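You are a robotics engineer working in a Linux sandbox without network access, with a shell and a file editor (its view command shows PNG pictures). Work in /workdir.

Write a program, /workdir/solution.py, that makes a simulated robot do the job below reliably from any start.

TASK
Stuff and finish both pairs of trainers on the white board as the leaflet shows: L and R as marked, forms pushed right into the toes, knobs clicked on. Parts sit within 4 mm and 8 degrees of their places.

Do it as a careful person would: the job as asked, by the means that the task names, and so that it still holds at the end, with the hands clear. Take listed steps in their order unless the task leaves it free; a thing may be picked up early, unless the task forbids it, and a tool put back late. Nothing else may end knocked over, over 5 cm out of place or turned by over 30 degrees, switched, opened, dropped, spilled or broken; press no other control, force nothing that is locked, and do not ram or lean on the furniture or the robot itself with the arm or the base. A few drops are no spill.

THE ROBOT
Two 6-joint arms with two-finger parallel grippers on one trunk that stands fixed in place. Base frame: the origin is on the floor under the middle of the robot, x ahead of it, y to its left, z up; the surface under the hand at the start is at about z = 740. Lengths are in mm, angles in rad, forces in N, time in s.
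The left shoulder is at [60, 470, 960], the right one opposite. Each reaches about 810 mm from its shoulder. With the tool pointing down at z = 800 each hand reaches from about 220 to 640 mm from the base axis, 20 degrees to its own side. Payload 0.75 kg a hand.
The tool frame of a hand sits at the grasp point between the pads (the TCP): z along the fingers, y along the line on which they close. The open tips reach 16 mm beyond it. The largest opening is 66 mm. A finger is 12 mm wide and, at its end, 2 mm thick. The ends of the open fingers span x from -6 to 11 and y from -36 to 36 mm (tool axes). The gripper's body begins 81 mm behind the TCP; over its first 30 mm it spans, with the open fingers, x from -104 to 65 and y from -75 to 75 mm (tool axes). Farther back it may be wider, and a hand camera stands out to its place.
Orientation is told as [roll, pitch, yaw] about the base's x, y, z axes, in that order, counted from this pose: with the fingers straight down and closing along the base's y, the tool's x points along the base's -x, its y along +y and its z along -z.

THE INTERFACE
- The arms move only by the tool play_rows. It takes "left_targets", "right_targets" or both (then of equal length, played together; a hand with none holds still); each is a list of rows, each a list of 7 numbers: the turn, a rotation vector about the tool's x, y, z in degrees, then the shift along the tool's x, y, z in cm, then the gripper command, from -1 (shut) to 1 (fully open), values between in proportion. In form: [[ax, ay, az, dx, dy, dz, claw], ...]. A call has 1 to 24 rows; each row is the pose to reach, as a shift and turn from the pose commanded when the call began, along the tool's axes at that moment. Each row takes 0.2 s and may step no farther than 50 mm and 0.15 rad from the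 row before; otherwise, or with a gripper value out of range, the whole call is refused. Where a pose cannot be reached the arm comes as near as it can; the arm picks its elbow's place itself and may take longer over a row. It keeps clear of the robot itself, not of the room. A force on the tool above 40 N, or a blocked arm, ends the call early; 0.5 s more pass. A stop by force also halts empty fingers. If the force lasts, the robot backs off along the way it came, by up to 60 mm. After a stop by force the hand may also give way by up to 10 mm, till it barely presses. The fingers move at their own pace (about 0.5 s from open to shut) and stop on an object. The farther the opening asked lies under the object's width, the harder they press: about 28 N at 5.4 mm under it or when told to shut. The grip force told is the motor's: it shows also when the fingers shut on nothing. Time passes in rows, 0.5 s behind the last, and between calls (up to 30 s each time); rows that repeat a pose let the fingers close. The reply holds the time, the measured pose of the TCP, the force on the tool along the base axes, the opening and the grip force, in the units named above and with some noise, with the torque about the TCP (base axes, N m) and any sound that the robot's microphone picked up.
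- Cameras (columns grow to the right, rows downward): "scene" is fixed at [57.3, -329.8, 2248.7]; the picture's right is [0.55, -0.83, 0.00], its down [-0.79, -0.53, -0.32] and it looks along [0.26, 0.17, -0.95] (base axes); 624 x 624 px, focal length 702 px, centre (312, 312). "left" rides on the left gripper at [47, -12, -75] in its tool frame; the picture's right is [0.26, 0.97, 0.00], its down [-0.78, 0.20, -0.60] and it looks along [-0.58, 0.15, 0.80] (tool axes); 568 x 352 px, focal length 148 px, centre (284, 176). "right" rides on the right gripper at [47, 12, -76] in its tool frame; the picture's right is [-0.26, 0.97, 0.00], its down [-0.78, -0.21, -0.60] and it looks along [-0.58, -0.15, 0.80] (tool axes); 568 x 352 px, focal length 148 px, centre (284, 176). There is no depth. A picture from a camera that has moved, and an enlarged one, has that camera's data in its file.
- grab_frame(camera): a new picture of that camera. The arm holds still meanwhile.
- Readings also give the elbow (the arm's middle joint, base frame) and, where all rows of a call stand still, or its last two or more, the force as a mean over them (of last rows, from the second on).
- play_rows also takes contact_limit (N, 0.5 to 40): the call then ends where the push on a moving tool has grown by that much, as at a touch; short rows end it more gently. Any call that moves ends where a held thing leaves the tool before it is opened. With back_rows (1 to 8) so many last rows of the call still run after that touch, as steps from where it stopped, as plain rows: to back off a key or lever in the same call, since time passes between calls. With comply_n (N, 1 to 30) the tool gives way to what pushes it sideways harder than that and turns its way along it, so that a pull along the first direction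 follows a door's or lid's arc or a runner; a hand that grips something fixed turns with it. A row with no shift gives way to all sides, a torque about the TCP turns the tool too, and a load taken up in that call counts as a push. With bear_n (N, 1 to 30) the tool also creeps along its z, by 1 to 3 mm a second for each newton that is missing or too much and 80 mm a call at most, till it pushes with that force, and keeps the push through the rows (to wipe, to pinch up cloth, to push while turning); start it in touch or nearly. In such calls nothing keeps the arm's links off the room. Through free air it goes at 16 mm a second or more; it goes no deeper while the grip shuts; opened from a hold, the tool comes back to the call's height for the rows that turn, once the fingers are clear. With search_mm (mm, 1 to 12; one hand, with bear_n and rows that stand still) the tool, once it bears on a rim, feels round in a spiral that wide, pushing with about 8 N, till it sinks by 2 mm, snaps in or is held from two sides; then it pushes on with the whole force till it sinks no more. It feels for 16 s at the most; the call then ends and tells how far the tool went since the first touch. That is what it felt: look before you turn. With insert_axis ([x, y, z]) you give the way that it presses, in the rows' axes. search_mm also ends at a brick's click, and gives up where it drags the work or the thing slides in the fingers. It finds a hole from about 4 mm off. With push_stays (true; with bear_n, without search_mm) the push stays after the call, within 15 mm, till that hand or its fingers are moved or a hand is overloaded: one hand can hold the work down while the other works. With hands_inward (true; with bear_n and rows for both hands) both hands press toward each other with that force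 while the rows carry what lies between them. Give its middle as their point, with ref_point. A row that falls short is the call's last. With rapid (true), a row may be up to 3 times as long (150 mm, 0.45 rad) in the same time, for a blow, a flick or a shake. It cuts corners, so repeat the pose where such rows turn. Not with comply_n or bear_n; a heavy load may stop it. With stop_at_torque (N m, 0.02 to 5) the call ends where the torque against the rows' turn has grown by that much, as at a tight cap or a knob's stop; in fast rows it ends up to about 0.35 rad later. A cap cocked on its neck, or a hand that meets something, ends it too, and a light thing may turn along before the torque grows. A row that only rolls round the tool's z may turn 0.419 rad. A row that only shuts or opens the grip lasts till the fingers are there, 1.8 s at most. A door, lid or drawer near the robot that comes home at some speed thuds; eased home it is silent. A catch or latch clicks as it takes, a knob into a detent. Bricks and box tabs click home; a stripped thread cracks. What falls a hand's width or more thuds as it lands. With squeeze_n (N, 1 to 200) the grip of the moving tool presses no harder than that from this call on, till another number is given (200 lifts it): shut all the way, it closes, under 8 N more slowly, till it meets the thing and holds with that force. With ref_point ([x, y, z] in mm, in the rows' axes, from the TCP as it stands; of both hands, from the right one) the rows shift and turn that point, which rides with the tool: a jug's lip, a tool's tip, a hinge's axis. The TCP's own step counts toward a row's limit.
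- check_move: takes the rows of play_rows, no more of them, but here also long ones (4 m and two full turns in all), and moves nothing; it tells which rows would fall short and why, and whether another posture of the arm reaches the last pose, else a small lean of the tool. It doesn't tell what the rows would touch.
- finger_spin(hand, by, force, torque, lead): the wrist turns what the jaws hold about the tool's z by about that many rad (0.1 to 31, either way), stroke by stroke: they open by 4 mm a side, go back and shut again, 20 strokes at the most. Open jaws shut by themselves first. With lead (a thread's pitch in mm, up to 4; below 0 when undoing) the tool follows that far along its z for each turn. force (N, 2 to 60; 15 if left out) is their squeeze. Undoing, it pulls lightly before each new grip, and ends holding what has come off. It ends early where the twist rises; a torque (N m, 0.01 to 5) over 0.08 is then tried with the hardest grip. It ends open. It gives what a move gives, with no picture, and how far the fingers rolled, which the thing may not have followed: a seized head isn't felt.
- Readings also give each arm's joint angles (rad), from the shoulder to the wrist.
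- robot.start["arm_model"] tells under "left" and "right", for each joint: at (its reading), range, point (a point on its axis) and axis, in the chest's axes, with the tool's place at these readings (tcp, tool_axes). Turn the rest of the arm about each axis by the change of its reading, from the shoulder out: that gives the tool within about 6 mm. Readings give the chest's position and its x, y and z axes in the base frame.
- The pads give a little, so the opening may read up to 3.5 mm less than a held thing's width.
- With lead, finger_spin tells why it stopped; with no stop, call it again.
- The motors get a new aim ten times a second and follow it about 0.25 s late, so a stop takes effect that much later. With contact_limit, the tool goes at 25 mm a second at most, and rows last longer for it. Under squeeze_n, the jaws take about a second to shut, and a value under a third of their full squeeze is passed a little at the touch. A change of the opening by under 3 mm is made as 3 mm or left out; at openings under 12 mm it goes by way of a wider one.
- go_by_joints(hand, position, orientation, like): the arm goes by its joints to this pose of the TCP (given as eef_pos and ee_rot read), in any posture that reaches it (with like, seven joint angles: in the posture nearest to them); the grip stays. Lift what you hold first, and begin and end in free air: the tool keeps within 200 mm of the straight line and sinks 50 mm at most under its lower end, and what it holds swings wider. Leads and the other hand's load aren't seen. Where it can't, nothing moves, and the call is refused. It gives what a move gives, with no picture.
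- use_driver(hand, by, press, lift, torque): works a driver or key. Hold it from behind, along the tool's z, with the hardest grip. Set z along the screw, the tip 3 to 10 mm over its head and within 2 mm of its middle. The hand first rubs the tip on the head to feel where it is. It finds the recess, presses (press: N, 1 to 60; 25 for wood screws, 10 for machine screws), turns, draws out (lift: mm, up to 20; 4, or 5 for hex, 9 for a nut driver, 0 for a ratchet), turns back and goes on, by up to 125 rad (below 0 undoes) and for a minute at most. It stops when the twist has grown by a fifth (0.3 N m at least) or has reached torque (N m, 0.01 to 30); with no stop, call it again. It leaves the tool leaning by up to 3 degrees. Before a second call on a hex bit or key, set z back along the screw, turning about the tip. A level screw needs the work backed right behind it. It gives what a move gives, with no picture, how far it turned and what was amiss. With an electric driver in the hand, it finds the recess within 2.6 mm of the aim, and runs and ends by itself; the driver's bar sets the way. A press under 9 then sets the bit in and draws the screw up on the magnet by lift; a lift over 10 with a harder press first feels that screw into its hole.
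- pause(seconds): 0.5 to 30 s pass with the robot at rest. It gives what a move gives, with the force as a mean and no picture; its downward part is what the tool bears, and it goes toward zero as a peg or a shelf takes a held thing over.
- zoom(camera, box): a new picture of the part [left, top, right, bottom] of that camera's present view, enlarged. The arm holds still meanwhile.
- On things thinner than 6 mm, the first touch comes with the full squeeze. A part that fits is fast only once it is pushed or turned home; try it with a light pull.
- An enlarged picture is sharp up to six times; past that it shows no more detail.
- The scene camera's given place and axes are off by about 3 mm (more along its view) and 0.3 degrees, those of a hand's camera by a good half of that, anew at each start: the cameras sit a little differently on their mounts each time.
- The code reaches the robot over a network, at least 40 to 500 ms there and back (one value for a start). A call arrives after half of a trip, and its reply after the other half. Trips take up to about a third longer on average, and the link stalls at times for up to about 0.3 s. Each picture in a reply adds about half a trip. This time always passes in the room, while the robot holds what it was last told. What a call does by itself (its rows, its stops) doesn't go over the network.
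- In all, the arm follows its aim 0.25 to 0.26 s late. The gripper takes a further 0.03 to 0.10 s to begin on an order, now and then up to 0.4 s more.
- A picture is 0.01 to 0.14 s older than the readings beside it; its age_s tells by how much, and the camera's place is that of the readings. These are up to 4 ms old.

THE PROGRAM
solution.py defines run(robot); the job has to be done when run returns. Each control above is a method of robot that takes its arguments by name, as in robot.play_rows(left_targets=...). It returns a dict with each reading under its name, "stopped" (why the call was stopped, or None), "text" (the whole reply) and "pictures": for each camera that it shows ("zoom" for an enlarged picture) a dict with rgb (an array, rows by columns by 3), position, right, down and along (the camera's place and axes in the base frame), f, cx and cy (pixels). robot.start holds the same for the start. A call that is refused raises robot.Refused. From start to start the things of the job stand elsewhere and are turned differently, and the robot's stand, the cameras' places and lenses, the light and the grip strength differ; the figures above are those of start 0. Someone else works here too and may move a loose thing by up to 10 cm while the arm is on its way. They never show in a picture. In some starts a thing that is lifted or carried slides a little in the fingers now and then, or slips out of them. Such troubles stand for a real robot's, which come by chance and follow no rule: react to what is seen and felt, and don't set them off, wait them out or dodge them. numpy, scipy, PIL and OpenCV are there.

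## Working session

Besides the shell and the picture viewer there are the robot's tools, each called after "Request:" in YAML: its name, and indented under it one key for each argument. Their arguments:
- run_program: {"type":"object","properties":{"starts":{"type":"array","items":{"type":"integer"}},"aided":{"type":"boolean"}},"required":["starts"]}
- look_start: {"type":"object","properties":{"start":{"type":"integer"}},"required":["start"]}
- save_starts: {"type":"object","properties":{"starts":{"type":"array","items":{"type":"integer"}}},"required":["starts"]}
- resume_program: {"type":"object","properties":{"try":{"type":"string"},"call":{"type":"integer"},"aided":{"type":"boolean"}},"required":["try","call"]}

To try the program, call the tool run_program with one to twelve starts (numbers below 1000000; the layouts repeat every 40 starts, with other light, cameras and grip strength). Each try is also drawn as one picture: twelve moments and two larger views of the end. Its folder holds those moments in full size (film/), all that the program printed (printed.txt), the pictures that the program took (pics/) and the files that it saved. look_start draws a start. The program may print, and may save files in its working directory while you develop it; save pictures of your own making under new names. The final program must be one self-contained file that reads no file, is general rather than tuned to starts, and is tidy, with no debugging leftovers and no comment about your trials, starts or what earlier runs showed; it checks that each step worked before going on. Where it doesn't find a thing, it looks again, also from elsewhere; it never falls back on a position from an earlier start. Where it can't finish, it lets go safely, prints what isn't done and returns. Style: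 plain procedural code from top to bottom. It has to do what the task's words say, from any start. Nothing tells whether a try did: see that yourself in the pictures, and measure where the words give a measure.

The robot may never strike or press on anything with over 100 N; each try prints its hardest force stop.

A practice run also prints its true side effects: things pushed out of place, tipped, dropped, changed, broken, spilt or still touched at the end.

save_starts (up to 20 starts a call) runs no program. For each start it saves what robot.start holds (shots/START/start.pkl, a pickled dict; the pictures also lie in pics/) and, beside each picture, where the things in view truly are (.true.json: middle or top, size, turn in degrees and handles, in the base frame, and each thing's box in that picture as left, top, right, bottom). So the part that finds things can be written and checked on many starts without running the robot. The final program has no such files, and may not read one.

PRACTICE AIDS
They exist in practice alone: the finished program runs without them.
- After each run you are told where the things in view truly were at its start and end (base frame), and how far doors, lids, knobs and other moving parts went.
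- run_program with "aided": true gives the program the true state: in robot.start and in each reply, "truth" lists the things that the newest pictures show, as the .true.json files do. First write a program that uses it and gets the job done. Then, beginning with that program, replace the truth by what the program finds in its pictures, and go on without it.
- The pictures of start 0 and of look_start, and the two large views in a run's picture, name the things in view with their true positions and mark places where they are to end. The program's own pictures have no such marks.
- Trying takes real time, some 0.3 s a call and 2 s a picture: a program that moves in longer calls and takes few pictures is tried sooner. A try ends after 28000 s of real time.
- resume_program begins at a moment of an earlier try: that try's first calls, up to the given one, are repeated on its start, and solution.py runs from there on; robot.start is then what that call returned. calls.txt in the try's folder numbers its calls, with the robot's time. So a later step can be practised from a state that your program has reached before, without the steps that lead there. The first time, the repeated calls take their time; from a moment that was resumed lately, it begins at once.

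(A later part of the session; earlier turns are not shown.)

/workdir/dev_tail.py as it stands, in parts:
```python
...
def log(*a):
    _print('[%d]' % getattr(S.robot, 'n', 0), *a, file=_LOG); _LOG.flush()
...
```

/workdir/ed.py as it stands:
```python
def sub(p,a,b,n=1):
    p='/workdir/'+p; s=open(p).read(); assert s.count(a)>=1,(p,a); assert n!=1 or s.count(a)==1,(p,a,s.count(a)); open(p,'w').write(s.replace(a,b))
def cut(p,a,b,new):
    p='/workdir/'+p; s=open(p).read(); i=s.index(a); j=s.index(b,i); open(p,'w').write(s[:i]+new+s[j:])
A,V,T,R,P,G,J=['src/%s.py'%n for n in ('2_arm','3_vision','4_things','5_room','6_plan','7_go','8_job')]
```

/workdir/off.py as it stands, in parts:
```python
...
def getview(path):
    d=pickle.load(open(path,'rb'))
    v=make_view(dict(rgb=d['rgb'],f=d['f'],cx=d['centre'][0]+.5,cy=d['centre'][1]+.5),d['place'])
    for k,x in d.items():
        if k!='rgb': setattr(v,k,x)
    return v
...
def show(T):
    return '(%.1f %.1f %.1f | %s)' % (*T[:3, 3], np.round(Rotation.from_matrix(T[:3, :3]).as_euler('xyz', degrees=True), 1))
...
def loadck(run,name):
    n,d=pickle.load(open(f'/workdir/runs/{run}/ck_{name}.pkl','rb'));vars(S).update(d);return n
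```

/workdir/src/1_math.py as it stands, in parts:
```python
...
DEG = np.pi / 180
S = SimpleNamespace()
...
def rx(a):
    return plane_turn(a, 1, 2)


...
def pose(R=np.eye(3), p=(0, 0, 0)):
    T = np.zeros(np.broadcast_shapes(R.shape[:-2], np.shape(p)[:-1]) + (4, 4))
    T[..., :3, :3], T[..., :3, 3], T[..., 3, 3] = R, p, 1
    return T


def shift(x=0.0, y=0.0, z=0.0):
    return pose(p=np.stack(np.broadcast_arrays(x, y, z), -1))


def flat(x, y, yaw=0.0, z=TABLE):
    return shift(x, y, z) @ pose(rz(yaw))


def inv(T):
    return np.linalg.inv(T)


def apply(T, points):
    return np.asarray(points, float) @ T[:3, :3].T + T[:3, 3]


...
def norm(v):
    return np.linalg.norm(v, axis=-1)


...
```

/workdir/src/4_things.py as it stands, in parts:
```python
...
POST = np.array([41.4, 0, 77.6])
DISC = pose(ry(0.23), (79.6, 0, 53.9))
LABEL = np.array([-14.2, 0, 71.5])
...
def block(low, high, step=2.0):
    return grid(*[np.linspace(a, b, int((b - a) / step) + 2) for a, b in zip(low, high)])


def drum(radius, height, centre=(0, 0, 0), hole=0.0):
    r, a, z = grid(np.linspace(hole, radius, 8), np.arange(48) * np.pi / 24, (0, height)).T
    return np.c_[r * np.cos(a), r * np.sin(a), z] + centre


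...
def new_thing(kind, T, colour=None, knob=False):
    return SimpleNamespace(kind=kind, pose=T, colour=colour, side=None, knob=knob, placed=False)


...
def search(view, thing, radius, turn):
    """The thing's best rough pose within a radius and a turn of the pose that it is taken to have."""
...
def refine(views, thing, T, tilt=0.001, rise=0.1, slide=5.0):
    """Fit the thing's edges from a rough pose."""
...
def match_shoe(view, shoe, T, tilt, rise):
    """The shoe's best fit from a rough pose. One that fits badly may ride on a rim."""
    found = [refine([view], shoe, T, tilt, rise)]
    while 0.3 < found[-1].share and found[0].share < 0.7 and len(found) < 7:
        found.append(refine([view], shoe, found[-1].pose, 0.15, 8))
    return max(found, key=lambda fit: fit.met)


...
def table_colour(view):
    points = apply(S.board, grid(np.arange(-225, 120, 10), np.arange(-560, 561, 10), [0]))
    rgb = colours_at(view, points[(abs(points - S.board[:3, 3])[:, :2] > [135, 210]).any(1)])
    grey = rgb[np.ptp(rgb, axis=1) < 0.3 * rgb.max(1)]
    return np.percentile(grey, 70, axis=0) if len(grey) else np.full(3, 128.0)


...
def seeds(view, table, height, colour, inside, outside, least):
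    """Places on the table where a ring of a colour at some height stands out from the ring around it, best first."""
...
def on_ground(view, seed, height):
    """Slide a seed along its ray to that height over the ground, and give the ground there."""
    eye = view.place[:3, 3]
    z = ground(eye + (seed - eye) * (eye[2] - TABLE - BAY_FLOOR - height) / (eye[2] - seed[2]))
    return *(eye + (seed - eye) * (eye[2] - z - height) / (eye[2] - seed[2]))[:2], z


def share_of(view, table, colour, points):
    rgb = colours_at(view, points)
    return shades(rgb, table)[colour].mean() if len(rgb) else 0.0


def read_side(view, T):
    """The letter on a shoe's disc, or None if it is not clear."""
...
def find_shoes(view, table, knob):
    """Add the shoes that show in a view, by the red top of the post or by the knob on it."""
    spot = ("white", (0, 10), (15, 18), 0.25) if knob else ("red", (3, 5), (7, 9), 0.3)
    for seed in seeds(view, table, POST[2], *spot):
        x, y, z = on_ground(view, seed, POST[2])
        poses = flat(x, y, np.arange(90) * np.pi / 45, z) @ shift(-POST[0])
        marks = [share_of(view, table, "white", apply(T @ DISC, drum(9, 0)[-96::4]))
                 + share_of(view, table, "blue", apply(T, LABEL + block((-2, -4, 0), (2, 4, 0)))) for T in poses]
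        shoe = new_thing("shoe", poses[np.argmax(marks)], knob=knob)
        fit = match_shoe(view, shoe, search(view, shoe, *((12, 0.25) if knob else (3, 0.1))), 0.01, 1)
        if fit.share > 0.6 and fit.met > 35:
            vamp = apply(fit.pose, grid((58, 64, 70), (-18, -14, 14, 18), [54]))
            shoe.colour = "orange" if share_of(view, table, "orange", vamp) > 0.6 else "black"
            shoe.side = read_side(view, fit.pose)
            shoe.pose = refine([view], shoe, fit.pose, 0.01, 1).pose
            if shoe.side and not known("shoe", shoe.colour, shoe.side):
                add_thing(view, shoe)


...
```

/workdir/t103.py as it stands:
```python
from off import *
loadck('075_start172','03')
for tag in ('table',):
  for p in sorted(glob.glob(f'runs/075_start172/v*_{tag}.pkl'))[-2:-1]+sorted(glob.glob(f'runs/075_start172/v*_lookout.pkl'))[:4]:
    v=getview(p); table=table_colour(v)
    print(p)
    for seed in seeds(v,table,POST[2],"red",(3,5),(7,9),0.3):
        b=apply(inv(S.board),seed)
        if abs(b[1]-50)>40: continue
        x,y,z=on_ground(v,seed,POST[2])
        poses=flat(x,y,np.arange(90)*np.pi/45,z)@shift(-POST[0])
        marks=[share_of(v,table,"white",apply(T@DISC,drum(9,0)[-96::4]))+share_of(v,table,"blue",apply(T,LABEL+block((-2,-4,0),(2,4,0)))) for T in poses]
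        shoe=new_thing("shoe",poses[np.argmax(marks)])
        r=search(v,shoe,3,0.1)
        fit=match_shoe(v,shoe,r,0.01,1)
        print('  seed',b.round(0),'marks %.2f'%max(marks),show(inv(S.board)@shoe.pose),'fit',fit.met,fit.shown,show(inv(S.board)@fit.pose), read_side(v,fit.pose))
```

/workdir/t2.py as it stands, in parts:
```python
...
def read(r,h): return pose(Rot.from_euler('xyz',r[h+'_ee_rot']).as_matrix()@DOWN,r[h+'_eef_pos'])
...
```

```bash
cd /workdir; python3 t100.py 075 | tail -30; cat src/6_plan.py
```

```text
165 3 T(41 -2 -2) S(40.3 -1.6 -2) tip -12.3 y4>-8.5/1.8 | T(47 -4 -1) S(46.2 -2.9 -0) tip -9.4 y1>-7.8/5.0
166 0 T(39 -2 -3) S(40.2 -1.1 -2) tip -13.6 y0>-9.8/1.1 | T(43 -2 -3) S(43.5 -1.0 -3) tip -10.7 y1>-8.9/0.4 | T(45 -2 -4) S(45.7 -0.8 -3) tip -9.3 y-0>-8.2/-0.2
166 1 T(39 1 1) S(39.6 0.2 1) tip -13.3 y1>-9.1/0.1 | T(45 -1 1) S(45.6 -0.5 1) tip -10.4 y-1>-8.4/1.6
166 2 T(39 0 0) S(39.6 0.0 -0) tip -12.8 y3>-8.6/-0.1 | T(45 0 0) S(45.9 1.0 0) tip -10.2 y1>-7.9/-1.8
166 3 T(39 -2 -6) S(39.4 -1.1 -6) tip -14.2 y8>-9.9/-1.5 | T(44 -4 -4) S(44.0 -3.2 -3) tip -10.7 y-0>-9.2/4.2
169 0 T(39 -3 -4) S(39.1 -1.4 -4) tip -13.0 y2>-8.5/0.4 | T(45 -3 -4) S(45.5 -1.7 -3) tip -9.7 y1>-7.8/1.2
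169 1 T(39 -1 -3) S(39.4 -2.4 -4) tip -12.5 y2>-8.1/2.5 | T(44 -3 -3) S(44.1 -2.5 -2) tip -9.0 y1>-7.4/3.4
169 2 T(42 2 1) S(41.5 3.1 1) tip -11.3 y1>-8.2/-4.0 | T(46 -0 3) S(45.9 0.2 3) tip -8.9 y-3>-7.5/1.4
169 3 T(40 -4 -4) S(39.5 -3.7 -4) tip -13.4 y5>-9.1/4.4 | T(45 -3 -7) S(44.5 -2.3 -7) tip -9.0 y6>-7.8/0.4
170 0 T(41 -2 -2) S(40.8 -1.0 -2) tip -11.2 y0>-7.8/0.8 | T(49 -3 0) S(49.3 -2.4 1) tip -7.6 y0>-7.1/5.0
170 1 T(40 3 1) S(39.9 3.5 1) tip -11.9 y2>-7.9/-4.0 | T(47 -0 3) S(46.8 -0.3 3) tip -7.5 y-2>-7.2/2.2
170 2 T(40 -3 -3) S(39.3 -2.3 -2) tip -11.8 y-0>-7.4/3.2 | T(47 -2 -4) S(47.0 -1.3 -3) tip -8.9 y-0>-6.7/0.6
170 3 T(41 -2 -3) S(40.4 -2.4 -5) tip -13.5 y0>-9.8/1.8 | T(44 -1 -4) S(43.1 -1.1 -4) tip -10.8 y1>-8.7/-0.1 | T(46 -2 -3) S(46.7 -2.0 -4) tip -9.6 y-2>-8.0/1.2
174 0 T(41 -2 -2) S(42.3 -1.2 -2) tip -12.3 y0>-9.7/1.4 | T(45 -1 -1) S(44.9 -1.7 -2) tip -10.8 y1>-9.0/2.4
174 1 T(39 -0 1) S(38.9 -1.0 0) tip -13.4 y2>-8.7/1.9 | T(44 0 -0) S(44.1 -0.2 -0) tip -10.3 y2>-8.0/0.2
174 2 T(41 -0 -2) S(41.4 0.4 -1) tip -12.1 y0>-8.9/-1.3 | T(45 -1 1) S(46.7 -0.2 2) tip -9.4 y-2>-8.2/1.3
176 0 T(40 -2 -3) S(40.4 -1.4 -2) tip -12.2 y2>-8.5/1.2 | T(45 -0 -3) S(45.4 -0.4 -3) tip -9.0 y1>-7.8/-0.8
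176 1 T(39 -3 -1) S- tip -12.9 y2>-8.8/2.0 | T(45 -2 -1) S- tip -10.0 y2>-8.1/2.0
176 2 T(42 -2 0) S(42.2 -1.4 2) tip -12.1 y0>-9.4/3.6 | T(46 -2 -1) S(46.4 -0.4 0) tip -9.7 y2>-8.7/1.0
176 3 T(39 -4 -0) S(38.4 -4.6 0) tip -14.3 y-7>-9.4/5.0 | T(46 -3 -1) S(45.6 -3.3 -1) tip -9.8 y0>-8.7/5.0
177 0 T(41 -1 -3) S(40.8 -1.4 -3) tip -12.0 y3>-8.5/1.0 | T(47 -2 -3) S(47.7 -1.7 -2) tip -8.5 y-0>-7.8/1.7
177 1 T(40 3 1) S(40.2 3.5 1) tip -12.5 y0>-8.7/-4.0 | T(44 2 2) S(44.2 1.2 2) tip -9.7 y-2>-8.0/-1.1
177 2 T(41 1 -1) S(40.4 0.2 -1) tip -12.6 y2>-8.9/-1.0 | T(45 -1 1) S(46.0 0.0 3) tip -9.2 y-2>-8.2/1.6
177 3 T(42 3 -1) S(41.7 3.5 -1) tip -12.9 y2>-10.0/-4.0 | T(44 2 -0) S(44.4 1.7 -1) tip -9.9 y1>-8.7/-4.0
178 0 T(40 -3 -2) S(39.6 -2.9 -2) tip -12.2 y2>-8.0/4.4 | T(45 -2 -4) S(44.6 -0.8 -3) tip -9.0 y3>-7.3/-0.4
178 1 T(39 0 -1) S(38.4 -0.1 -1) tip -14.1 y0>-9.2/-0.7 | T(43 1 -1) S(42.7 0.2 -2) tip -11.8 y2>-8.5/-1.6 | T(45 -0 -0) S(45.3 -1.1 -2) tip -10.2 y-2>-7.8/1.1
178 2 T(42 3 2) S(41.4 3.5 2) tip -11.8 y-1>-8.7/-4.0 | T(46 1 2) S(45.9 0.1 2) tip -8.3 y-1>-7.9/0.8
178 3 T(41 0 -4) S(44.4 2.2 -2) tip -13.6 y1>-10.8/-4.0
[45.6304878  -1.05609756 -0.94756098] [1.24527781 1.46450671 2.42074246]
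dist [2.8 3.1 3.1 3.2 3.4 3.8 3.8 4.6] yaw [3.7 3.7 3.8 3.8 3.8 4.  4.1 6.9]


# ---------------------------------------------------------------- grips
# A grip is the hand's pose in the frame of the thing.

HOVER = 55.0
TABLE_EDGE = -232.0


def pinch(x, z, toward, lean):
    """Fingers closing level about an upright axis at x, with their lowest corner at height z."""
    s = np.sin(lean)
    return flat(x, 0, toward, z) @ shift(10 * s, 0, 5 * abs(s)) @ tool((0, 0, 0), 0.0, lean) @ inv(TIP)


def grip_set(poses, costs, widths, opening, parting=None, finishing=None):
    """Grips with their costs, the widths that the fingers may read, and their opening before and after.

    Only the first few (finishing) can bring the thing to its goal.
    """
    return SimpleNamespace(poses=poses, costs=costs, widths=widths, opening=opening, parting=parting or opening,
                           finishing=finishing or len(poses))


def grips_of(thing):
    if thing.kind == "form":
        lean, roll = grid((40, 47, 54), (0, 180)).T
        from_behind = tool((6.5, 0, 8), 0.0, lean * DEG, roll * DEG) @ inv(TIP)
        upright = pinch(4, 4, *grid((0, 180), (0, 20)).T * DEG)
        costs = np.r_[(lean - 40) / 14 + roll / 180, np.full(len(upright), 0.2)]
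        return grip_set(np.r_[from_behind, upright], costs, (49, 59), 66, finishing=len(from_behind))
    if thing.kind == "card":
        face, lean, skew = grid((0, 180), (25, *range(32, 61, 4)), (0, -6, 6, -12, 12, -17, 17, -21, 21)).T * DEG
        s = np.sin(skew)
        poses = pose(rz(face) @ ry(-lean) @ rx(skew) @ DOWN, (0, 0, 71.5)) @ shift(-2, -4 * s, 25 * abs(s) - 11)
        return grip_set(poses, (lean - 0.7) ** 2 + (6 / np.tan(lean) ** 2 + 8) * skew ** 2, (43, 55), 66, 58)
    toward, lean = grid(np.arange(0, 360, 15), (-35, -20, 0, 12, 24, 30, 35, 40, 46, 54)).T * DEG
    costs = 2 * (lean - 0.2) ** 2
    if thing.kind == "ring":
        return grip_set(pinch(0, 8, toward, lean), costs, (22.5, 28.5), 35, 30)
    if thing.kind == "knob":
        return grip_set(pinch(0, 1.5, toward, lean), costs, (22.5, 28.5), 35)
    if thing.knob:
        return grip_set(pinch(POST[0], KNOB_ON + 0.5, toward, lean), costs, (22.5, 28.5), 35)
    return grip_set(pinch(POST[0], 68, toward, lean), costs, (16, 22.5), 33)


def stand_grips():
    """Grips on the card's stand, the fingers reaching down on both sides of the card."""
    toward, lean = grid((90, 270), (-20, -10, 0, 12, 24, 35)).T * DEG
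    return grip_set(pinch(0, 2, toward, lean), 2 * lean ** 2, (10, 18), 34)


# ---------------------------------------------------------------- places
# A place is the path of a thing's poses from free air to where it is let go, and what using it costs.

def place(path, cost=0.0):
    return SimpleNamespace(path=np.array(path), cost=cost)


def from_over(T, cost=0.0, height=HOVER):
    return place([shift(z=height) @ T, T], cost)


def bay_pose(bay):
    return S.board @ flat(3.3, BAY_Y[bay], 0.0, BAY_FLOOR)


def form_places(shoe):
    """Nose down into the collar, then forward and rising under the tongue; rolled if the arm needs that to reach."""
    x, z, pitch = np.array([(-78, 125, 45), (-78, 96, 45), (-67, 78, 45), (-60, 73, 45), (-52, 73, 40), (-41, 75, 36),
                            (-15, 73, 35)]).T
    return [place(shoe.pose @ shift(x, -14 * roll, z + 12 * abs(roll)) @ pose(rx(roll) @ ry(pitch * DEG)), 8 * abs(roll))
            for roll in np.array([0, -7, 7]) * DEG]


def knob_places(shoe):
    return [from_over(shoe.pose @ flat(POST[0], 0, yaw, KNOB_ON), height=30) for yaw in np.arange(24) * np.pi / 12]


def ring_places(colour):
    """Down the peg, or only part of the way where the hand has no room."""
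    return [from_over(S.board @ flat(*PEGS[colour], yaw, z), (z - 18) / 10, 54 - z)
            for z, yaw in grid((18, 26, 31), np.arange(24) * np.pi / 12)]


def card_places():
    """Into the slot; where the arm falls short of that, tipped and leaning back with one corner in first."""
    tips = np.array([4, 7, 10, 12, 14, 16])
    places = []
    for face, tip, back in grid((0, 180), np.r_[0, tips, -tips], range(0, 22, 3)):
        T = card_in_mouth(tip, back) @ pose(rz(face * DEG))
        rise = TABLE + SLOT_TOP + 16 - apply(T, SOLID["card"])[:, 2].min()
        places.append(from_over(T, (abs(tip) / 7.5) ** 3 + (back / 11) ** 3 + 0.05 * (abs(tip) + back), rise))
    return places


def stand_poses(card, T):
    """Free poses on the table for the card in its stand, too near to pose T to be out of place."""
    turn, x, y = grid((0, -23, 23), (0, -14, 14), (-36, 36)).T
    poses = flat(T[0, 3] + x, T[1, 3] + y, heading(T) + turn * DEG, TABLE + CARD_IN_STAND)
    footprint = apply_each(poses, STAND[::5])
    free = room_without(card)[cells_of(footprint)][..., 3].max(1) < TABLE + 1
    return poses[free & (apply(inv(S.board), footprint)[..., 0].min(1) > TABLE_EDGE)]


def resting_places(thing, room, goal):
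    """Free places where a thing can be set down to be taken anew, none of them its goal."""
    if thing.kind == "card":
        return []
    turns = np.arange(0, 360, 30) if thing.kind in ("shoe", "form") else [0]
    spots = [(*spot, 0) for spot in grid((-203, -185, -167, -130, -90, -45, 10, 65, 120), np.arange(-550, 551, 50), turns)]
    if thing.kind == "shoe":
        spots += list(grid([3.3], BAY_Y, (0, 180), [BAY_FLOOR]))
        spots += list(grid((-35, 0, 35), BAY_Y, (60, 90, 120, -60, -90, -120), [BOARD_TOP]))
    x, y, yaw, z = np.array(spots).T
    on_board = flat(x, y, yaw * DEG, z)
    poses, points = S.board @ on_board, SOLID[thing.kind][::11]
    footprint = apply_each(on_board, points)
    free = room[cells_of(apply_each(poses, points))][..., 4].max(1) < TABLE + 1 + BOARD_TOP * (z > 0)
    free &= (footprint[..., 0].min(1) > TABLE_EDGE) & (abs(footprint[..., 1]).max(1) < 590)
    free &= (apart(poses, goal) > 20) | (abs(wrap(heading(poses) - heading(goal))) > 0.5)
    return [from_over(T, apart(T, thing.pose) / 600 + 0.5 * (T[2, 3] > TABLE + 12)) for T in poses[free]]


# ---------------------------------------------------------------- planning

REGRIP = 3.0


def strain(hand, paths):
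    """What it costs an arm to follow paths (along the first axis): more near its limits, endless beyond them."""
    q = joints_for(hand, paths)
    slack = np.minimum(q - LOW - [0, 0, 0.06, 0, 0.08, 0], HIGH - q - [0.04, 0.008, 0.04, 0.04, 0.04, 0.04]).min(0)
    cost = np.sum([1, 3, 3, 1, 2, 1] * np.clip(1 - slack / [0.1, 0.16, 0.4, 0.2, 0.25, 0.2], 0, 1) ** 2, -1)
    return np.where((slack > 0).all(-1) & (np.ptp(q, axis=0) < 1.2).all(-1), cost, np.inf)


def crowding(gap):
    return np.where(gap < -0.1, np.inf, np.clip(10 - gap, 0, 10) ** 2 / 20 + 8 * (gap < 2.4))


def path_costs(hand, room, paths, opening):
    costs = strain(hand, paths)
    k = np.flatnonzero(np.isfinite(costs))
    costs[k] += crowding(hand_clearance(room, hand, paths[:, k], opening).min(0))
    return costs


def cheapest_legs(costs, ends):
    """The cheapest way from place 0 to a place with a finite end cost, as its cost and up to four (from, to, hold)."""
    to_go, steps = ends, []
    for _ in range(4):
        onward = costs + to_go[:, None]
        through = costs + onward.min(0) + REGRIP
        hold, better = through.argmin(1), through.min(1) < to_go
        steps.append((better, hold, onward.argmin(0)[hold]))
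        to_go = np.minimum(to_go, through.min(1))
    legs, here = [], 0
    for better, hold, to in steps[::-1]:
        if better[here]:
            legs.append((here, to[here], hold[here]))
            here = to[here]
    return to_go[0], legs


def plan(thing, goals, host=None, grips=None):
    """The first leg of the best way to get a thing to one of its goals, or None.

    A hold is a hand with a grip. The host is the thing that it goes into, which the fingers may come close to.
    """
    grips, room = grips or grips_of(thing), room_without(thing)
    inner_room = room if host is None else room_without(thing, host)
    hands = np.repeat(list(SIDE), len(grips.costs))
    held, cargo = np.tile(grips.poses, (2, 1, 1)), SOLID[thing.kind][::7]
    places, costs, checked = [], [], set()

    def add(more):
        for spot in more:
            paths = spot.path[:, None] @ grips.poses
            places.append(spot)
            costs.append(np.concatenate([strain(hand, paths) + (grips.costs + spot.cost) / 2 for hand in SIDE]))

    def check(i):
        checked.add(i)
        around, opening = (inner_room, grips.parting) if 0 < i <= len(goals) else (room, grips.opening)
        for hand in SIDE:
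            k = np.flatnonzero(np.isfinite(costs[i]) & (hands == hand))
            gaps = hand_clearance(around, hand, places[i].path[1:, None] @ held[k], opening)
            costs[i][k] += crowding(gaps.min(0))

    def way(a, b, k):
        ends = [joints_for(hands[k], places[i].path[0] @ held[k]) for i in (a, b)]
        return route(hands[k], *ends, room, grips.widths[1], apply(inv(held[k]), cargo), thing.kind == "shoe")

    def best():
        for _ in range(300):
            ends = np.array([spot.cost / 2 if 0 < i <= len(goals) else np.inf for i, spot in enumerate(places)])
            cost, legs = cheapest_legs(np.array(costs), ends)
            fresh = {i for leg in legs for i in leg[:2]} - checked
            for i in fresh:
                check(i)
            if not fresh:
                blocked = [leg for leg in legs if way(*leg) is None]
                if not blocked:
                    return cost, legs
                costs[blocked[0][1]][blocked[0][2]] = np.inf
        return np.inf, []

    add([from_over(thing.pose), *goals])
    for cost in costs[1:]:
        cost.reshape(2, -1)[:, grips.finishing:] = np.inf
    cost, legs = best()
    if cost > 2 * REGRIP:
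        add(resting_places(thing, room, goals[0].path[-1]))
        cost, legs = best()
    if not legs:
        return None
    _, to, k = legs[0]
    return SimpleNamespace(thing=thing, cost=cost, hand=str(hands[k]), grip=held[k], grips=grips, path=places[to].path,
                           origin=thing.pose, last=len(legs) == 1)


def cost_with(card, T, thing, places):
    """What it would cost the arms to bring a thing to one of its places if the card stood at pose T."""
    now, card.pose = card.pose, T
    leg = plan(thing, places)
    card.pose = now
    return np.inf if leg is None else leg.cost


def plan_nudge(card):
    """The cost, the hand and its poses that best push the card upright where it leans back in the slot."""
    x, y, _ = apply(inv(S.board) @ card.pose, [0, 0, 66])
    short, toward, lean = grid(range(3, 14, 2), (25, 30, 35, 40), (48, 52, 56)).T
    room, found = room_without(card), []
    for hand, side in SIDE.items():
        fingers = tool((0, y - 18 * side, 88), side * toward * DEG, lean * DEG) @ inv(TIP)
        paths = S.board @ np.array([shift(x - 14, 0, 45) @ fingers, shift(x - 14, 0, 8) @ fingers, shift(SLOT - short) @ fingers])
        costs = path_costs(hand, room, paths, 0) + short
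        found.append((costs.min(), hand, paths[:, costs.argmin()]))
    return min(found, key=lambda f: f[0])


# Paths of the shut fingertips in a shoe: x, y toward the little toe, z and forward lean in degrees.
# A stroke presses on the form and drags it. The push goes in behind it and lifts the tongue as it follows.
# Both bear toward the little toe, whose wall guides the form to the middle.
STROKES = [((-55, 0, 125, lean), (-59, 0, 58, lean), (-59, 0, 41, lean), (-30, 1, 45, lean), (-35, 0, 64, lean + 5),
            (-56, 0, 40, lean), (-49, 0, 37, lean + 3), (-42, 1, 36, 15), (-34, 2, 36, 18), (-27, 3, 36, 20)) for lean in (10, 1)]
TONGUE_ARC = np.array([(-21.5, 24, 22), (-18, 28, 26), (-14, 33, 30), (-10.5, 38, 34), (-7.5, 42, 37), (-3, 43, 38)])
FIRST_PUSH, FULL_PUSH = (-18, -11.5, 2), (-18, -7.5, 2)
FORM_HOME, FORM_AHEAD, FORM_GAIN = 45.4, 61.0, 1.65


def push_steps(meet, depth, drift):
    """The push that meets the form at x = meet, goes on to x = depth and bears aside by drift on the way."""
    x = np.interp(range(5), (0, 2, 4), (-21.5, meet, depth))
    z, lean = (np.interp(x, TONGUE_ARC[:, 0], column) for column in TONGUE_ARC.T[1:])
    arc = np.c_[x, drift * np.array([-0.3, -0.3, -0.3, 0.2, 0.7]), z, lean]
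    eased = arc[-1] + (-3.5, -0.4 * drift, 2, 0)
    return [(-44, 0, 90, 20), (-44, 0, 60, 20), (-44, 0, 41, 20), (-27, 1, 39, 20), (-32, 0, 39, 20), (-32, 0, 25, 18),
            *arc, eased, arc[-1] + (-0.5, 0, 0.5, 1), eased, (-35, 0, 48, 22)]


def finger_path(side, steps, aside, yaw):
    """The hand's poses in a shoe for a path of the fingertips, leaning aside and turned about the collar."""
    x, y, z, lean = np.array(steps, float).T
    turned = shift(x - 12, y * OUTWARD[side], 56) @ pose(rz(yaw) @ rx(aside)) @ shift(12, 0, (z - 56) / np.cos(aside))
    return turned @ tool((0, 0, 0), 0.0, lean * DEG, np.pi) @ inv(TIP)


def plan_fingers(shoe, choices):
    """The cost, the hand and its poses in the shoe that best follow one of the paths."""
    ways = grid(range(len(choices)), np.arange(-24, 25, 6) * DEG, np.arange(-21, 22, 7) * DEG)
    paths = np.stack([finger_path(shoe.side, choices[int(i)], aside, yaw) for i, aside, yaw in ways], 1)
    room, found = room_without(shoe), []
    for hand in SIDE:
        costs = path_costs(hand, room, shoe.pose @ paths, 0) + ways[:, 0] + 20 * ways[:, 1] ** 2 + 15 * ways[:, 2] ** 2
        found.append((costs.min(), hand, paths[:, costs.argmin()]))
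    return min(found, key=lambda f: f[0])


def stuffing_cost(shoe, T):
    """What it would cost the arms to stuff a shoe that stood at pose T; endless if the fingers must lean far aside.

    The bays are served from the left, so the forms on that side have to be used up first.
    """
    forms = [form for form in known("form") if form.pose[1, 3] > S.board[1, 3]] or known("form")
    now, shoe.pose = shoe.pose, T
    fingers = plan_fingers(shoe, STROKES)[0] + plan_fingers(shoe, [push_steps(*FULL_PUSH)])[0]
    legs = [plan(form, form_places(shoe), shoe) for form in forms if fingers < 4]
    shoe.pose = now
    return 4 * fingers + min([leg.cost for leg in legs if leg is not None], default=np.inf)


def work_places(shoe):
    """Free places beside the board, the toe against its edge, for a shoe that cannot be stuffed in its bay."""
    x, side = grid((-60, -20, 20, 60), (-1, 1)).T
    poses, body = S.board @ flat(x, 313 * side, -side * np.pi / 2, 0), SOLID["shoe"][::11]
    free = room_without(shoe)[cells_of(apply_each(poses, body[body[:, 0] < 95]))][..., 4].max(1) < TABLE + 1
    return [from_over(T, stuffing_cost(shoe, T)) for T in poses[free]]
```

```bash
cd /workdir; cat > t104.py <<'E'
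from off import *
loadck('075_start172','03')
def match2(view, shoe, T, tilt, rise):
    found = [refine([view], shoe, T, tilt, rise)]
    for roll in (0, -7, 7) if 0.25 < found[0].share < 0.7 else ():
        P = found[0].pose @ shift(*POST) @ pose(rx(roll * DEG)) @ shift(*-POST)
        for _ in range(4):
            found.append(refine([view], shoe, P, 0.15, 8)); P = found[-1].pose
        print('     roll',roll,found[-1].met,found[-1].shown,show(inv(S.board)@P))
    return max(found, key=lambda fit: fit.met)
for p in sorted(glob.glob(f'runs/075_start172/v*_table.pkl'))[-2:]+sorted(glob.glob(f'runs/075_start172/v*_lookout.pkl'))[:14]:
    v=getview(p); table=table_colour(v)
    for seed in seeds(v,table,POST[2],"red",(3,5),(7,9),0.3):
        b=apply(inv(S.board),seed)
        if abs(b[1]-50)>40 or b[0]<0: continue
        print(p,[(np.round(apply(inv(S.board),t['centre']),1),t['yaw'],t['tilt']) for t in v.truth if 'trainer' in t['name'] and norm(np.array(t['centre'])-seed)<60])
        x,y,z=on_ground(v,seed,POST[2])
        poses=flat(x,y,np.arange(90)*np.pi/45,z)@shift(-POST[0])
        marks=np.array([[share_of(v,table,"white",apply(T@DISC,drum(9,0)[-96::4])),share_of(v,table,"blue",apply(T,LABEL+block((-2,-4,0),(2,4,0))))] for T in poses])
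        print('  marks near 0',marks[[-2,-1,0,1,2,3]].round(2).tolist(),'best',marks[marks.sum(1).argmax()])
        for k in (marks.sum(1).argmax(),1):
          shoe=new_thing("shoe",poses[k])
          r=search(v,shoe,3,0.1)
          fit=match2(v,shoe,r,0.01,1)
          print('  seed',b.round(0),show(inv(S.board)@shoe.pose),'fit',fit.met,fit.shown,show(inv(S.board)@fit.pose), read_side(v,fit.pose))
E
python3 t104.py
```

```text
runs/075_start172/v0183_table.pkl [(array([ 1.8, 49.1, 61. ]), -84.0, 7)]
  marks near 0 [[0.25999999046325684, 0.009999999776482582], [0.23999999463558197, 0.18000000715255737], [0.20000000298023224, 0.6000000238418579], [0.2199999988079071, 1.0], [0.20999999344348907, 1.0], [0.3700000047683716, 0.699999988079071]] best [0.48 0.86]
  seed [51. 44. 78.] (44.3 87.4 8.0 | [  0.    0.  -83.8]) fit 36 146 (40.6 87.7 8.2 | [ -0.    0.3 -78.4]) L
     roll 0 79 143 (4.7 39.4 8.5 | [-2.4  2.8  4.1])
     roll -7 80 143 (5.5 39.8 8.0 | [-2.   2.2  4.3])
     roll 7 121 145 (1.2 52.9 15.6 | [8.5 3.3 7.7])
  seed [51. 44. 78.] (7.5 43.2 8.0 | [0.  0.  4.2]) fit 124 145 (1.6 52.6 14.5 | [8.5 3.2 7.7]) R
runs/075_start172/v0251_table.pkl [(array([ 1.8, 49.1, 61. ]), -84.0, 7)]
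  marks near 0 [[0.27000001072883606, 0.029999999329447746], [0.23999999463558197, 0.17000000178813934], [0.20999999344348907, 0.5600000023841858], [0.2199999988079071, 0.9900000095367432], [0.20999999344348907, 1.0], [0.36000001430511475, 0.7200000286102295]] best [0.47 0.87]
     roll 0 48 145 (42.8 94.1 18.2 | [  5.3   2.7 -75.7])
     roll -7 54 145 (43.2 93.5 16.7 | [  5.4   2.5 -75.8])
     roll 7 49 145 (42.8 93.8 17.8 | [  5.4   2.5 -75.7])
  seed [51. 44. 78.] (44.3 87.4 8.0 | [  0.    0.  -83.8]) fit 54 145 (43.2 93.5 16.7 | [  5.4   2.5 -75.8]) L
     roll 0 82 143 (5.0 39.5 9.4 | [-2.5  2.5  4.2])
     roll -7 82 142 (4.8 40.0 8.8 | [-2.   2.7  4.1])
     roll 7 120 144 (0.9 53.1 16.5 | [8.4 3.4 7.7])
  seed [51. 44. 78.] (7.5 43.2 8.0 | [0.  0.  4.2]) fit 120 144 (0.9 53.1 16.5 | [8.4 3.4 7.7]) R
runs/075_start172/v0186_lookout.pkl []
  marks near 0 [[0.25, 0.0], [0.27, 0.12], [0.29, 0.24], [0.35, 0.78], [0.36, 0.0], [0.42, 0.0]] best [0.35 0.78]
     roll 0 55 94 (10.6 41.9 7.0 | [-0.7  3.1  3. ])
     roll -7 46 94 (11.2 42.5 6.6 | [-0.1  2.8  3. ])
     roll 7 55 90 (-2.0 53.1 18.2 | [7.9 3.5 7.3])
  seed [61. 44. 78.] (11.1 43.4 8.0 | [0.  0.  4.2]) fit 55 94 (10.6 41.9 7.0 | [-0.7  3.1  3. ]) None
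     roll 0 55 94 (10.6 41.9 7.0 | [-0.7  3.1  3. ])
     roll -7 46 94 (11.2 42.5 6.6 | [-0.1  2.8  3. ])
     roll 7 55 90 (-2.0 53.1 18.2 | [7.9 3.5 7.3])
  seed [61. 44. 78.] (11.1 43.4 8.0 | [0.  0.  4.2]) fit 55 94 (10.6 41.9 7.0 | [-0.7  3.1  3. ]) NoneTraceback (most recent call last):
  File "/workdir/t104.py", line 16, in <module>
    print(p,[(np.round(apply(inv(S.board),t['centre']),1),t['yaw'],t['tilt']) for t in v.truth if 'trainer' in t['name'] and norm(np.array(t['centre'])-seed)<60])
                                                          ~^^^^^^^
KeyError: 'yaw'
```

```bash
cd /workdir; python3 - <<'E'
exec(open('/workdir/ed.py').read())
sub(T,'''    found = [refine([view], shoe, T, tilt, rise)]
    while 0.3 < found[-1].share and found[0].share < 0.7 and len(found) < 7:
        found.append(refine([view], shoe, found[-1].pose, 0.15, 8))
    return max(found, key=lambda fit: fit.met)
''','''    first = refine([view], shoe, T, tilt, rise)
    found = [(first.met, first)]
    for roll in (0, -7, 7) if 0.25 < first.share < 0.7 else ():
        T = first.pose @ shift(*POST) @ pose(rx(roll * DEG)) @ shift(*-POST)
        for _ in range(5):
            fit = refine([view], shoe, T, 0.15, 8)
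            found.append((fit.met * (0.85 if roll else 1), fit))
            T = fit.pose
    return max(found, key=lambda f: f[0])[1]
''')
sub(T,'''        marks = [share_of(view, table, "white", apply(T @ DISC, drum(9, 0)[-96::4]))
                 + share_of(view, table, "blue", apply(T, LABEL + block((-2, -4, 0), (2, 4, 0)))) for T in poses]
        shoe = new_thing("shoe", poses[np.argmax(marks)], knob=knob)
        fit = match_shoe(view, shoe, search(view, shoe, *((12, 0.25) if knob else (3, 0.1))), 0.01, 1)
        if fit.share > 0.6 and fit.met > 35:
''','''        marks = np.array([share_of(view, table, "white", apply(T @ DISC, drum(9, 0)[-96::4]))
                          + share_of(view, table, "blue", apply(T, LABEL + block((-2, -4, 0), (2, 4, 0)))) for T in poses])
        peaks = np.flatnonzero(marks == maximum_filter1d(marks, 11, mode="wrap"))
        found = []
        for k in peaks[np.argsort(-marks[peaks])[:3]]:
            shoe = new_thing("shoe", poses[k], knob=knob)
            found.append(match_shoe(view, shoe, search(view, shoe, *((12, 0.25) if knob else (3, 0.1))), 0.01, 1))
        fit = max(found, key=lambda fit: fit.met)
        if fit.share > 0.6 and fit.met > 35:
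''')
E
head -30 src/1_math.py; cat t100.py; ls runs | sed 's/_start.*//' | uniq -c | tail -30
```

```text
"""Stuff and finish two pairs of trainers on the white board, in the leaflet's order.

Lengths are in mm and angles in rad. Poses are 4x4 matrices in the base frame.
The frame of a thing has its origin on its underside, x toward its toe and z up.
"""
from types import SimpleNamespace

import cv2
import numpy as np
from scipy.optimize import least_squares, linear_sum_assignment
from scipy.spatial.transform import Rotation

TABLE = 740.0
SIDE = {"left": -1, "right": 1}
DOWN = np.diag([-1.0, 1.0, -1.0])
DEG = np.pi / 180
S = SimpleNamespace()


class Trouble(Exception):
    """A step did not work out."""


# ---------------------------------------------------------------- poses
# Most of these also take stacks of angles or poses.

def plane_turn(a, i, j):
    R = np.zeros(np.shape(a) + (3, 3)) + np.eye(3)
    R[..., i, i] = R[..., j, j] = np.cos(a)
    R[..., j, i], R[..., i, j] = np.sin(a), -np.sin(a)
import glob,re,sys,numpy as np
fin=[]
for run in sys.argv[1:]:
  for f in sorted(glob.glob('runs/%s_*/log.txt'%run)):
    L=open(f).read().split('\n'); bay=None; res=None; out={}
    for l in L:
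        m=re.search(r'STEP \d+ push_form \((\d)',l)
        if m: bay=int(m.group(1)); seen=None
        m=re.search(r'RESULT seen (\S+) shoe \((\S+) (\S+) .*form \[\s*(\S+)\s+(\S+)\s.*yaw (\S+)',l)
        if m:
            o=1 if bay%2==0 else -1
            res=(float(m.group(4)),o*float(m.group(5)),o*float(m.group(6)))
            if m.group(1)!='False': seen=np.array([float(x) for x in m.group(1).split(',')])*[1,o,o]
        if ' pushed ' in l and res:
            t=np.array([[float(x) for x in p.split(',')] for p in l.split('next')[0].split()[3:]])
            nx=[float(x) for x in l.split('next')[1].strip(' []').split()]
            out.setdefault(bay,[]).append('T(%.0f %.0f %.0f) S%s tip %.1f y%.0f>%.1f/%.1f'%(*res,'(%.1f %.1f %.0f)'%tuple(seen) if seen is not None else '-',t[-7:,0].max(),o*t[-3,1],nx[1],nx[2]))
            last=res if seen is None else (np.array(res)+seen)/2
            if 'True' in l: fin.append(last)
            res=None; seen=None
    for b,v in out.items(): print(f.split('/')[1][9:],b,' | '.join(v))
fin=np.array(fin); print(fin.mean(0),fin.std(0)); print('dist',np.sort(np.hypot(fin[:,0]-45.3,fin[:,1]))[-8:].round(1),'yaw',np.sort(abs(fin[:,2]))[-8:].round(1))
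      1 048
      1 049
      1 050
      1 051
      6 052
      1 053
      1 054
      1 055
     10 056
     10 057
      6 058
      1 059
      1 060
     12 061
      1 062
      7 063
      6 064
      4 065
     12 066
     10 067
      1 068
     12 069
      1 070
      1 071
     12 072
      1 073
      3 074
     12 075
      2 076
      2 077
```

```bash
cd /workdir; sed -i 's/^from scipy.optimize import/from scipy.ndimage import maximum_filter1d\nfrom scipy.optimize import/' src/1_math.py; python3 t103.py; cat > t105.py <<'E'
import glob,re,sys,numpy as np,pickle
np.set_printoptions(precision=2,suppress=True,linewidth=200)
rows=[];first=[]
for run in sys.argv[1:]:
  for f in sorted(glob.glob('runs/%s_*/log.txt'%run)):
    L=open(f).read().split('\n'); bay=None; res=None; prev=None;hand=None
    for l in L:
        m=re.search(r'STEP \d+ push_form \((\d)',l)
        if m: bay=int(m.group(1)); seen=None; prev=None
        m=re.search(r'fingers \S+ (left|right)',l)
        if m: hand=m.group(1)
        m=re.search(r'RESULT seen (\S+) shoe \((\S+) (\S+) .*form \[\s*(\S+)\s+(\S+)\s.*yaw (\S+)',l)
        if m:
            o=1 if bay%2==0 else -1
            res=np.array((float(m.group(4)),o*float(m.group(5)),o*float(m.group(6))))
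            if m.group(1)!='False': seen=np.array([float(x) for x in m.group(1).split(',')])*[1,o,o]
        if ' pushed ' in l and res is not None:
            t=np.array([[float(x) for x in p.split(',')] for p in l.split('next')[0].split()[3:]])
            nx=[float(x) for x in l.split('next')[1].strip(' []').split()]
            cur=dict(T=res,S=seen,tip=t[-7:,0].max(),ty=o*t[-7:,1],nx=nx,o=o,done='True' in l,name=f.split('/')[1]+' %d'%bay,hand=hand,bay=bay)
            if prev is not None: rows.append((prev,cur))
            else: first.append(cur)
            prev=cur; res=None; seen=None
pickle.dump((first,rows),open('w/push.pkl','wb'))
print(len(first),len(rows))
F=np.array([c['T'] for c in first]); print('first',F.mean(0),F.std(0))
E=np.array([c['S']-c['T'] for c in first+[r[1] for r in rows] if c['S'] is not None]); print('seen-true',E.mean(0),E.std(0))
X=np.array([[1,p['T'][1],p['T'][2],p['nx'][2],c['T'][0]-p['T'][0]] for p,c in rows]); 
for k,n in ((1,'y'),(2,'yaw')):
    Y=np.array([c['T'][k] for p,c in rows]); b=np.linalg.lstsq(X,Y,rcond=None)[0]; print(n,'1,y1,yaw1,drift,dx',b,'res',(Y-X@b).std(),'raw',Y.mean(),Y.std())
X=np.array([[1,p['T'][0]-40,p['nx'][1]-p['tip'],p['nx'][2]] for p,c in rows]);Y=np.array([c['T'][0] for p,c in rows]); b=np.linalg.lstsq(X,Y,rcond=None)[0]; print('x: 1,x1-40,dcmd,drift',b,(Y-X@b).std(),Y.mean(),Y.std())
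X=np.array([[1,p['T'][0]-40,c['tip']-p['tip']] for p,c in rows]); b=np.linalg.lstsq(X,Y,rcond=None)[0]; print('x: 1,x1-40,dtip',b,(Y-X@b).std())
d=np.array([c['tip']-p['nx'][1] for p,c in rows]);print('tip-cmd',d.mean(),d.std())
D=np.array([c['T'] for p,c in rows if c['done']]); print('done',len(D),D.mean(0),D.std(0),np.sort(np.hypot(D[:,0]-45.3,D[:,1]))[-12:])
E
python3 t105.py 072 075; python3 t105.py 069;python3 t105.py 066
```

```text
runs/075_start172/v0183_table.pkl
  seed [51. 44. 78.] marks 1.33 (44.3 87.4 8.0 | [  0.    0.  -83.8]) fit 36 146 (40.6 87.7 8.2 | [ -0.    0.3 -78.4]) L
  seed [-187.   12.   78.] marks 0.56 (-168.7 -25.1 0.0 | [  0.    0.  116.2]) fit 29 146 (-169.0 -24.0 -0.0 | [  0.   -0.1 116.6]) None
runs/075_start172/v0186_lookout.pkl
  seed [61. 44. 78.] marks 1.14 (11.1 43.4 8.0 | [0.  0.  4.2]) fit 55 94 (10.6 41.9 7.0 | [-0.7  3.1  3. ]) None
runs/075_start172/v0188_lookout.pkl
  seed [59. 44. 78.] marks 1.34 (10.8 40.2 8.0 | [0.  0.  8.2]) fit 79 139 (0.3 51.1 16.3 | [7.4 3.4 8. ]) R
runs/075_start172/v0190_lookout.pkl
runs/075_start172/v0192_lookout.pkl
89 99
first [40.12 -0.42 -1.58] [1.08 2.49 2.09]
seen-true [0.27 0.28 0.03] [1.1  0.73 0.74]
y 1,y1,yaw1,drift,dx [-0.18  0.47  0.17  0.06 -0.1 ] res 0.8433262436340849 raw -1.2131313131313133 1.5908606694571177
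yaw 1,y1,yaw1,drift,dx [-0.1  -0.05  0.84 -0.45  0.06] res 1.0261202968622882 raw -1.101010101010101 2.9387517087972195
x: 1,x1-40,dcmd,drift [43.44  0.48  0.5   0.06] 1.5082362475470044 45.720202020202024 1.587894851744894
x: 1,x1-40,dtip [42.5   0.66  0.91] 1.3198170228875115
tip-cmd -0.8555555555555557 0.7707037610636273
done 87 [46.05 -1.23 -0.97] [1.34 1.49 2.85] [3.61 3.61 3.67 3.82 3.91 3.92 4.03 4.07 4.24 4.28 4.49 4.58]
0 0
first nan nan
seen-true nan nanTraceback (most recent call last):
  File "/workdir/t105.py", line 19, in <module>
    nx=[float(x) for x in l.split('next')[1].strip(' []').split()]
                          ~~~~~~~~~~~~~~~^^^
IndexError: list index out of range
/workdir/t105.py:26: RuntimeWarning: Mean of empty slice.
  F=np.array([c['T'] for c in first]); print('first',F.mean(0),F.std(0))
numpy/_core/_methods.py:144: RuntimeWarning: invalid value encountered in scalar divide
  ret = ret.dtype.type(ret / rcount)
numpy/_core/_methods.py:222: RuntimeWarning: Degrees of freedom <= 0 for slice
  ret = _var(a, axis=axis, dtype=dtype, out=out, ddof=ddof,
numpy/_core/_methods.py:180: RuntimeWarning: invalid value encountered in divide
  arrmean = um.true_divide(arrmean, div, out=arrmean,
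numpy/_core/_methods.py:214: RuntimeWarning: invalid value encountered in scalar divide
  ret = ret.dtype.type(ret / rcount)
/workdir/t105.py:27: RuntimeWarning: Mean of empty slice.
  E=np.array([c['S']-c['T'] for c in first+[r[1] for r in rows] if c['S'] is not None]); print('seen-true',E.mean(0),E.std(0))
Traceback (most recent call last):
  File "/workdir/t105.py", line 30, in <module>
    Y=np.array([c['T'][k] for p,c in rows]); b=np.linalg.lstsq(X,Y,rcond=None)[0]; print(n,'1,y1,yaw1,drift,dx',b,'res',(Y-X@b).std(),'raw',Y.mean(),Y.std())
                                               ~~~~~~~~~~~~~~~^^^^^^^^^^^^^^^^
numpy.linalg.LinAlgError: 1-dimensional array given. Array must be two-dimensional
```

```bash
cd /workdir; ls start0 start0/pics; ls runs/075_start169 | grep -v "^v0\|^v1\|^ck_"
```

```text
start0:
pics

start0/pics:
000_left.json
000_left.png
000_right.json
000_right.png
000_scene.json
000_scene.png
calls.txt
film
film.png
log.txt
moves.pkl
pics
printed.txt
solution.py
```

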